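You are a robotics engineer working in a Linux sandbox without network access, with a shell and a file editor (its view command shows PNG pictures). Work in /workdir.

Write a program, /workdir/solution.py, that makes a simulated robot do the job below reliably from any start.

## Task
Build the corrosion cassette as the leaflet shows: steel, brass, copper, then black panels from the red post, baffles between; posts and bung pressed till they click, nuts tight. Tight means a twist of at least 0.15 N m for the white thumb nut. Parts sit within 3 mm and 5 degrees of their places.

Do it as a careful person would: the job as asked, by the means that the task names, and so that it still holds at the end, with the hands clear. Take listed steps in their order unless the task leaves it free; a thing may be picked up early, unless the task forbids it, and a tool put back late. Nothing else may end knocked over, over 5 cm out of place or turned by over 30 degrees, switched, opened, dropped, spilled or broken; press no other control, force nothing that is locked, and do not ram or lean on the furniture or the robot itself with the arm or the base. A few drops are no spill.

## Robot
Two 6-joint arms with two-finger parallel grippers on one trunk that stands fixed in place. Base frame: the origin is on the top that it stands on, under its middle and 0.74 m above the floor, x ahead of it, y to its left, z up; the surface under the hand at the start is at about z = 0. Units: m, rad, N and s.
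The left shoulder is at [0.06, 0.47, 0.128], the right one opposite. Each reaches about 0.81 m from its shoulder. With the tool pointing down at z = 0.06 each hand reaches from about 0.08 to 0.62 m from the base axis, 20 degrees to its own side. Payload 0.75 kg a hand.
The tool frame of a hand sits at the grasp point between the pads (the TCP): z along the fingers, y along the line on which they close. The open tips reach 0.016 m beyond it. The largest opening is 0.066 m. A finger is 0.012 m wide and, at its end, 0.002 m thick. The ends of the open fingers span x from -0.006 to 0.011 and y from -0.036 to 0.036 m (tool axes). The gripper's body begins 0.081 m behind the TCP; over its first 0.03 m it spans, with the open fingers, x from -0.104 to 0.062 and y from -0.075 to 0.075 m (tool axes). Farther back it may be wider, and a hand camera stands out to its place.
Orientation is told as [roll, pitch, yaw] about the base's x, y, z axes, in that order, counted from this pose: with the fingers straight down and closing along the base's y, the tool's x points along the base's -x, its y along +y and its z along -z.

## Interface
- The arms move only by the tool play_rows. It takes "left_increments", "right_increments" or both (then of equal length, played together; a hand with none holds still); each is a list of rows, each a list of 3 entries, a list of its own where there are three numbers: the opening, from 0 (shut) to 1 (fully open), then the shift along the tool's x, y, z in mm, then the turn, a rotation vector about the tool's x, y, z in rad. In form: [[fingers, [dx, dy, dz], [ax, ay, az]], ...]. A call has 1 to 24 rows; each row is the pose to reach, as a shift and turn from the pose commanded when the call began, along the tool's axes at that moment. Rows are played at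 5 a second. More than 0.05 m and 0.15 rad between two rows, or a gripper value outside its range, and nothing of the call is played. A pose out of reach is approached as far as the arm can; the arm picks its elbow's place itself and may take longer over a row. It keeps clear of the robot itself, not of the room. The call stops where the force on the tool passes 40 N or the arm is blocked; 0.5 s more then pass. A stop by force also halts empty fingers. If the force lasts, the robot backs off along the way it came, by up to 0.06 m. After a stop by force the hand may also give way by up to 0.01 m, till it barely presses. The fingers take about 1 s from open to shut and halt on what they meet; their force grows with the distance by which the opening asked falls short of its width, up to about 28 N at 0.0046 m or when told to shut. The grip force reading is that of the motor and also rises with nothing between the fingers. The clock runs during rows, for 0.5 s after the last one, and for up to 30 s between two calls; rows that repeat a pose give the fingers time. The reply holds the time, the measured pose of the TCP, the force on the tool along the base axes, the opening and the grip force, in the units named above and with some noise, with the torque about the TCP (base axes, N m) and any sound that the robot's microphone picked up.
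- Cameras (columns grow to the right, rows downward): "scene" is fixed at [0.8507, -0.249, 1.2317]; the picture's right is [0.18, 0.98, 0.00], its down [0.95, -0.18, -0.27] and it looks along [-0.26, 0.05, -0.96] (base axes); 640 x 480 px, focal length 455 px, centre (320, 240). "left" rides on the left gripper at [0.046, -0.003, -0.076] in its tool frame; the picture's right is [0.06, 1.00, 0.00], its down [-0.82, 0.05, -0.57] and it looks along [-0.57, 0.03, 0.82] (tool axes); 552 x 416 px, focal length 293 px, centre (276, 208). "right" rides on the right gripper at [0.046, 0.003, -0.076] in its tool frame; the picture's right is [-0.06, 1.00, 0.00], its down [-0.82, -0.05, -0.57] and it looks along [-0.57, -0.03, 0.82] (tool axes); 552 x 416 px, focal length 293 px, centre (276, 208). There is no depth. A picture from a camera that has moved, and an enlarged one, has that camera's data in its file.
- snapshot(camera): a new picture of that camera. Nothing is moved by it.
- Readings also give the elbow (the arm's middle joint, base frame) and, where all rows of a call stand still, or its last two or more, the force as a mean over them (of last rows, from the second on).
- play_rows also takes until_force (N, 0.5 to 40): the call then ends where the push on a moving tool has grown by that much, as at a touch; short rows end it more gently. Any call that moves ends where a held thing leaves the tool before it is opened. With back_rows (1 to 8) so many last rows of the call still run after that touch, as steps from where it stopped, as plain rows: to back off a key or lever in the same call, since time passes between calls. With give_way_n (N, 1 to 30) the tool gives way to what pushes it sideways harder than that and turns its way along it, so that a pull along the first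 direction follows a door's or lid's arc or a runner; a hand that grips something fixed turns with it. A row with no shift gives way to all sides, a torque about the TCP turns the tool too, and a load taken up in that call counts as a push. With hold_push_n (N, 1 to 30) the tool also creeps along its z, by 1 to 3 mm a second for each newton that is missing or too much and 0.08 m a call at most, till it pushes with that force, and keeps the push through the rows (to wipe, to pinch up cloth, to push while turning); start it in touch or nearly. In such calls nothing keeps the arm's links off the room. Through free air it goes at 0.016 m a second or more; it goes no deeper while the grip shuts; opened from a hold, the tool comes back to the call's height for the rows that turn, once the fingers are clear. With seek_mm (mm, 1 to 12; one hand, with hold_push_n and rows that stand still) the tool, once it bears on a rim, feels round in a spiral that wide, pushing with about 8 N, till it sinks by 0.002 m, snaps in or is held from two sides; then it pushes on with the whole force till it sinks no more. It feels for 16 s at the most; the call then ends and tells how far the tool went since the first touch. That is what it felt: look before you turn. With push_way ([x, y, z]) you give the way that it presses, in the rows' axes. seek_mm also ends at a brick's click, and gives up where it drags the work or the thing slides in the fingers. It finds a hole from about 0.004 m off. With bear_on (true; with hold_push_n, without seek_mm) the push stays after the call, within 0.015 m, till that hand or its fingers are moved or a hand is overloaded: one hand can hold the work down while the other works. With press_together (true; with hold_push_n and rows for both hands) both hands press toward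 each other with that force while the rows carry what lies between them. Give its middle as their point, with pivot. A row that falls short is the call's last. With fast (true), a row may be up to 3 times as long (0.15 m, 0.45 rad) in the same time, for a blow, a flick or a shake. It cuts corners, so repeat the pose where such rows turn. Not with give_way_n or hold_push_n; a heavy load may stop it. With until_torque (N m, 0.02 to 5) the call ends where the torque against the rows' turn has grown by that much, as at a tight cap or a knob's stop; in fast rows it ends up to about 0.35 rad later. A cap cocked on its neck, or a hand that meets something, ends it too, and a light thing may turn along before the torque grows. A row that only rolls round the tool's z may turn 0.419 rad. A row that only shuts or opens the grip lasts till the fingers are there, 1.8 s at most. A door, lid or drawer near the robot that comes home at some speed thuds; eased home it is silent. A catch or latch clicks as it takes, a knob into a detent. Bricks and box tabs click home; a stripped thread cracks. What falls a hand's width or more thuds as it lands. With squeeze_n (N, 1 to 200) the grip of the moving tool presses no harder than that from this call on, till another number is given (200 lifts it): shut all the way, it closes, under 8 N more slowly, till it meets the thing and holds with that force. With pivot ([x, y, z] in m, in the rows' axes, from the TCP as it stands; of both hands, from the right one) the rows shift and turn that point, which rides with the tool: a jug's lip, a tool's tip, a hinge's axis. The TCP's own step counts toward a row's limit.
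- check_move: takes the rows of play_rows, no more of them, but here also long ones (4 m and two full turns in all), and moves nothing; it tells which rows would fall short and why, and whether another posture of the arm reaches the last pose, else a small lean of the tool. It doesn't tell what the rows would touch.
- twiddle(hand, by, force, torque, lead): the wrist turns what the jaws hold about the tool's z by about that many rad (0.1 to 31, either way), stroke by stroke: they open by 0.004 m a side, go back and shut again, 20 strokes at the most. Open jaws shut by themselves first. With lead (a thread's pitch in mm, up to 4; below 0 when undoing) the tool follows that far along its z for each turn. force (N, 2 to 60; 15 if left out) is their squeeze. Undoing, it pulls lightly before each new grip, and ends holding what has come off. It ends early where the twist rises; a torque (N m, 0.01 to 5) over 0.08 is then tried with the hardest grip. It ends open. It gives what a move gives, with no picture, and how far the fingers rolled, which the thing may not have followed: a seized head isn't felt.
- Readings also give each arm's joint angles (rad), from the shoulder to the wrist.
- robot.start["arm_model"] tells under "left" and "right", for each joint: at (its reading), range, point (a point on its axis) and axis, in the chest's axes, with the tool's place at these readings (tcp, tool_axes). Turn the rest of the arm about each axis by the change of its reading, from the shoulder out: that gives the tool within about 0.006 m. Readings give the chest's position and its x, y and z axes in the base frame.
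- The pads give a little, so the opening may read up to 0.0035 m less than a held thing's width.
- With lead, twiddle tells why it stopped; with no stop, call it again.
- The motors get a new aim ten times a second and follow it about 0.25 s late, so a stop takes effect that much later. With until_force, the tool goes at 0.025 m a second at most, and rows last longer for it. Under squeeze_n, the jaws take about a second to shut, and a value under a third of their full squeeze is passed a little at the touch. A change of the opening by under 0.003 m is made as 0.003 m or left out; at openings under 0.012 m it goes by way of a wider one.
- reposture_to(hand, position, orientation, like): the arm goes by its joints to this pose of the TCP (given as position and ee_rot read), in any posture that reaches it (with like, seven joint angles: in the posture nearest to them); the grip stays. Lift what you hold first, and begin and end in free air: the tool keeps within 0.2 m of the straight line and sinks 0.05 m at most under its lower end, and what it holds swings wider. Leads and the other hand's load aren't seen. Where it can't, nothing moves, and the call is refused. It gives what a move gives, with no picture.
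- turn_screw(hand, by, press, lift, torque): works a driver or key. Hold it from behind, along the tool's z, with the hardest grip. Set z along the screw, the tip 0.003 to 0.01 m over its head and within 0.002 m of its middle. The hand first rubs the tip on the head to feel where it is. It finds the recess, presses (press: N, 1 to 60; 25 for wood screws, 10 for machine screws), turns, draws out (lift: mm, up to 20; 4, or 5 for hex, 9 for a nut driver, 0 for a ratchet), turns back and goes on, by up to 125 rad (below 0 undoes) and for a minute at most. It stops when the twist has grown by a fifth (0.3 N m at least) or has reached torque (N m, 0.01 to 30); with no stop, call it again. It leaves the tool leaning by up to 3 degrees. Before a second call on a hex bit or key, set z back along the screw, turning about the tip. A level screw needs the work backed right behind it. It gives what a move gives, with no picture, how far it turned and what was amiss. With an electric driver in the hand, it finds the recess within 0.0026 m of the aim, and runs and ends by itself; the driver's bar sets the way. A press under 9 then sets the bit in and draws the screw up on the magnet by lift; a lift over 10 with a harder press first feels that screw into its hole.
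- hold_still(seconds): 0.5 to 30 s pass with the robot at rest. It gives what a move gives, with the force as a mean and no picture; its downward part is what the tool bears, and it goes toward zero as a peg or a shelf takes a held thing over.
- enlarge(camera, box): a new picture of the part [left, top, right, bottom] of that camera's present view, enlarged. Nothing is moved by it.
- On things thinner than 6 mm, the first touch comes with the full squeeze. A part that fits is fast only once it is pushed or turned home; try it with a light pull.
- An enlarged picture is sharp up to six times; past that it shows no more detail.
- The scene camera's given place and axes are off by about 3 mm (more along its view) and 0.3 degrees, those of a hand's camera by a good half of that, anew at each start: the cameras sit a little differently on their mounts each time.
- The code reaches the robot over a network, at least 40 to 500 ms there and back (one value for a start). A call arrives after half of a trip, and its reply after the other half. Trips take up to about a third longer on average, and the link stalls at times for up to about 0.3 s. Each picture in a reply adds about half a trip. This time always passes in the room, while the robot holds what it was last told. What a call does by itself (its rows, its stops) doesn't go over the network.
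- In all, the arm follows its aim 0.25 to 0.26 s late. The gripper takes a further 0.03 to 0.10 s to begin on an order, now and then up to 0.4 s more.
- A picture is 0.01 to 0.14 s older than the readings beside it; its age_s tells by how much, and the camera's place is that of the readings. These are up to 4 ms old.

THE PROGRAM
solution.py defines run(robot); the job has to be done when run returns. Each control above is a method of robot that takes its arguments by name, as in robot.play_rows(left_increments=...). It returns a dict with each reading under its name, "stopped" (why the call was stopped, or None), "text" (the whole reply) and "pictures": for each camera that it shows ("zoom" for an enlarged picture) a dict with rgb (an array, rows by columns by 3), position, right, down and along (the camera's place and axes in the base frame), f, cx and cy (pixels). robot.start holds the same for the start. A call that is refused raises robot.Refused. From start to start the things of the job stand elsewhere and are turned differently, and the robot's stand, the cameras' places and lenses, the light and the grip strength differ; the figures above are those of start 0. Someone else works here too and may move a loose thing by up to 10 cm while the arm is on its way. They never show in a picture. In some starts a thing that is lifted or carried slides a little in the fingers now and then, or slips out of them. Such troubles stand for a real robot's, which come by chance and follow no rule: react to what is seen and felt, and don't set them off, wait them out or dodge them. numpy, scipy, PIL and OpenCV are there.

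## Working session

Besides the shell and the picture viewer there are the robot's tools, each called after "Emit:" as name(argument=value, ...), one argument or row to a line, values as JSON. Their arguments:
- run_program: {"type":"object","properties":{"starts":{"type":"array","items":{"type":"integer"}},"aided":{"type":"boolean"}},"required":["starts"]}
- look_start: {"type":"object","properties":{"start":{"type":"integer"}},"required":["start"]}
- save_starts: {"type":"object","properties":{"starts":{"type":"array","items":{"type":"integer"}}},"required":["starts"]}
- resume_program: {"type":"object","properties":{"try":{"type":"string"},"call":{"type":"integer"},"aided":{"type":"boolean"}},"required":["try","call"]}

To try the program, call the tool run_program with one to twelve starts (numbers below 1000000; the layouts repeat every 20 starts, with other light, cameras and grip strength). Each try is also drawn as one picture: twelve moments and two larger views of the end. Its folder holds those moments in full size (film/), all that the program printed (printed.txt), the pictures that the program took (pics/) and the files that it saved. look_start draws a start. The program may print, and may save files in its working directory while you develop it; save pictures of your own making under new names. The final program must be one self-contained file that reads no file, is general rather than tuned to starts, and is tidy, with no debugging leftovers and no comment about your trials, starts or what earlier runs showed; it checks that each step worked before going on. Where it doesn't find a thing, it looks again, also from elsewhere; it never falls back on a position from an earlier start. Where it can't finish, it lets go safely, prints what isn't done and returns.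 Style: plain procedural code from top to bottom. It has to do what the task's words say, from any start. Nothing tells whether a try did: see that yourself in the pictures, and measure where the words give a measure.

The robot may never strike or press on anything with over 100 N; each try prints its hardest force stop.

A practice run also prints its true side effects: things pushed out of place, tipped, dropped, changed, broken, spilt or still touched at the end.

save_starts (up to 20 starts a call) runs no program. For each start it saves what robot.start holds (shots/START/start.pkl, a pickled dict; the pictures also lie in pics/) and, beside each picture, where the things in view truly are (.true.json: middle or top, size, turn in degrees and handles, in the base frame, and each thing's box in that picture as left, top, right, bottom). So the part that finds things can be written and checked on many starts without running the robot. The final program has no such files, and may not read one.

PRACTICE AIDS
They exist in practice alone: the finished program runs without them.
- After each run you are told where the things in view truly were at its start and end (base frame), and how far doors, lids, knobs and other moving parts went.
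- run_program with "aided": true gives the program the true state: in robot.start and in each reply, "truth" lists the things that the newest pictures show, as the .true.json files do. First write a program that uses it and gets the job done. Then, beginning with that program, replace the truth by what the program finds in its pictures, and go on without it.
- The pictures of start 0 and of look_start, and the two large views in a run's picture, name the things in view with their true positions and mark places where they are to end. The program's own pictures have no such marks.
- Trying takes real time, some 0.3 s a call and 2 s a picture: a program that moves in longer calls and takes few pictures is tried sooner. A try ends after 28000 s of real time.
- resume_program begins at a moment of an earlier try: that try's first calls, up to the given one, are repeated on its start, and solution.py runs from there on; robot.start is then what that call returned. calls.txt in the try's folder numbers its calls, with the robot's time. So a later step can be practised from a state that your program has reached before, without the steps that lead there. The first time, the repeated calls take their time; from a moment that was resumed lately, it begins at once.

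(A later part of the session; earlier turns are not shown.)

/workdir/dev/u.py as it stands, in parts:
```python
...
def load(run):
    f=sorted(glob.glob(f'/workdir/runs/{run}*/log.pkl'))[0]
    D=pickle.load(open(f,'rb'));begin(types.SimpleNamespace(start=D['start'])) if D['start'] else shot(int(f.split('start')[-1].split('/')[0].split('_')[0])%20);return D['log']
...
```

Emit:
resume_program(
  try="019_start9",
  call=720,
  aided=true,
)

```text
start 9: the program ran to its end; ended at 1602 s after 166 calls; force stops 0; side effects: none; picture: runs/020_start9/film.png
truly, at the start (base frame, m): cassette base middle [0.483, -0.016, 0.016], turned 90.0 degrees; slotted rail middle [0.515, 0.232, 0.017], turned 180.0 degrees; slotted rail middle [0.515, 0.274, 0.017], turned 180.0 degrees; steel panel middle [0.55, -0.279, 0.036], turned 90.0 degrees; steel panel middle [0.625, -0.321, 0.036], turned 90.0 degrees; white baffle middle [0.475, -0.363, 0.036], turned 90.0 degrees; brass panel middle [0.625, -0.237, 0.036], turned 90.0 degrees; brass panel middle [0.475, -0.321, 0.036], turned 90.0 degrees; white baffle middle [0.55, -0.363, 0.036], turned 90.0 degrees; copper panel middle [0.625, -0.363, 0.036], turned 90.0 degrees; copper panel middle [0.55, -0.237, 0.036], turned 90.0 degrees; white baffle middle [0.475, -0.279, 0.036], turned 90.0 degrees; anodised panel middle [0.625, -0.279, 0.036], turned 90.0 degrees; anodised panel middle [0.55, -0.321, 0.036], turned 90.0 degrees; keeper bar middle [0.516, 0.32, 0.02], turned 180.0 degrees; purple lot tag middle [0.398, -0.27, 0.027], turned 90.0 degrees
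truly, at the end (base frame, m): cassette base middle [0.482, -0.016, 0.016], turned 90.0 degrees; slotted rail middle [0.458, -0.015, 0.029], turned 90.0 degrees; slotted rail middle [0.506, -0.015, 0.029], turned -90.0 degrees; steel panel middle [0.483, -0.115, 0.056], turned 90.0 degrees; steel panel middle [0.483, -0.095, 0.056], turned 90.0 degrees; white baffle middle [0.482, 0.045, 0.056], turned 90.0 degrees; brass panel middle [0.483, -0.055, 0.056], turned 90.0 degrees; brass panel middle [0.482, -0.036, 0.056], turned 90.0 degrees; copper panel middle [0.482, 0.025, 0.056], turned -90.0 degrees; copper panel middle [0.482, 0.005, 0.056], turned 90.0 degrees; white baffle middle [0.483, -0.075, 0.056], turned 90.0 degrees; anodised panel middle [0.482, 0.085, 0.056], turned -90.0 degrees; anodised panel middle [0.482, 0.064, 0.056], turned -90.0 degrees; keeper bar middle [0.482, -0.015, 0.093], turned 90.0 degrees; purple lot tag middle [0.398, -0.27, 0.027], turned 90.0 degrees; red post middle [0.483, -0.164, 0.059], turned -89.0 degrees
```

```bash
cd /workdir/runs/020_start9; cut -c1-250 log.txt | grep -v "fit .*True" | sed 's/None //; s/, / /g'; python3 - <<'E'
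import pickle
L=pickle.load(open('log.pkl','rb'))['log']
e=[e for e in L if e['name']=='snapshot'][-3];print([(t['name'],t['centre']) for t in e['r']['truth']][-6:])
E
```

```text
[722] arc 3.12 left 650 530 30.0
[730] stroke 0 12 [(0.15 3 9.7)] []
[735] stroke 1 12 [(0.15 -1 9.9)] []
[740] stroke 2 12 [(0.12 -3 9.8)] []
[746] stroke 3 12 [(0.11 1 9.6)] []
[751] stroke 4 12 [(0.12 -5 10.4)] []
[756] stroke 5 12 [(0.11 0 10.2)] []
[761] stroke 6 12 [(0.14 3 9.7)] []
[769] stroke 7 12 [(0.34 16 10.1) (0.05 -1 10.4) (0.24 13 11.7) (0.37 19 12.6)] []
[778] stroke 8 12 [(0.08 -1 9.6) (0.12 8 10.9) (0.18 9 12.4) (0.32 20 12.4)] []
[786] stroke 9 12 [(0.35 12 11.0) (0.4 11 11.7) (0.23 2 10.9) (0.33 14 11.1)] []
[794] stroke 10 8 [(0.22 8 7.0) (0.26 8 8.0) (0.2 0 7.2) (0.25 6 7.2)] []
[802] stroke 11 12 [(0.32 15 10.8) (0.34 12 11.2) (0.28 9 11.2) (0.24 11 11.0)] []
[811] stroke 12 12 [(0.33 14 10.9) (0.31 13 11.2) (0.28 10 11.5) (0.25 15 11.3)] []
[819] stroke 13 18 [(0.34 24 17.3) (0.34 19 17.8) (0.27 14 17.1) (0.45 25 16.1)] []
[827] stroke 14 18 [(0.47 38 16.7) (0.37 28 17.8) (0.33 17 18.6) (0.33 21 16.0)] []
[835] stroke 15 24 [(0.44 32 20.1) (0.51 42 20.7) (0.36 19 19.9) (0.19 -2 19.5)] []
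[843] stroke 16 24 [(0.29 7 18.3) (0.44 29 18.2) (0.44 22 21.1) (-0.01 -1 18.6)] []
[851] stroke 17 200 [(0.42 12 32.9) (0.53 37 32.1) (0.75 48 33.0) (0.29 13 33.6)] []
[859] stroke 18 200 [(0.4 20 33.1) (0.29 16 33.3) (0.6 28 33.1) (0.32 15 33.1)] []
[867] stroke 19 200 [(0.4 22 32.8) (0.31 8 33.0) (0.53 32 32.6) (0.35 21 33.3)] []
[875] stroke 20 12 [(0.19 9 9.7) (0.22 1 9.7) (0.25 11 9.9) (0.23 11 12.9)] []
[883] stroke 21 12 [(0.28 14 9.5) (0.25 3 9.8) (0.34 11 9.8) (0.25 12 13.2)] []
[886] end [-1.13 0.37 0.51 -33.12 18.74 2356.73]
[886] time 878.04
[('white baffle', [0.483, -0.075, 0.056]), ('anodised panel', [0.482, 0.085, 0.056]), ('anodised panel', [0.483, 0.064, 0.056]), ('keeper bar', [0.482, -0.015, 0.093]), ('purple lot tag', [0.398, -0.27, 0.027]), ('red post', [0.483, -0.164, 0.059])]
```

```bash
cd /workdir/runs; ls -ld --time-style=full-iso 010*/film.png 010*/solution.py 011*/film.png 011*/solution.py 013*/film.png 014*/film.png | awk '{print $7,$9}' | cut -c1-8,19-; tail -qn1 011*/log.txt 013*/log.txt 014*/log.txt
```

```text
00:00:00 010_start0/film.png
00:09:58 010_start0/solution.py
00:00:00 010_start1/film.png
00:10:12 010_start1/solution.py
00:00:00 010_start2/film.png
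00:09:44 010_start2/solution.py
00:00:00 010_start3/film.png
00:10:10 010_start3/solution.py
00:00:00 010_start4/film.png
00:09:58 010_start4/solution.py
00:00:00 010_start5/film.png
00:09:58 010_start5/solution.py
00:00:00 010_start6/film.png
00:09:44 010_start6/solution.py
00:00:00 010_start7/film.png
00:09:58 010_start7/solution.py
00:00:00 010_start8/film.png
00:09:43 010_start8/solution.py
00:00:00 010_start9/film.png
00:09:43 010_start9/solution.py
00:00:00 011_start0/film.png
00:36:23 011_start0/solution.py
00:00:00 011_start3/film.png
00:36:22 011_start3/solution.py
00:00:00 013_start9/film.png
00:00:00 014_start9/film.png
[30] time 48.74
[32] time 54.49
[179] time 372.55
[493] time 970.09
```

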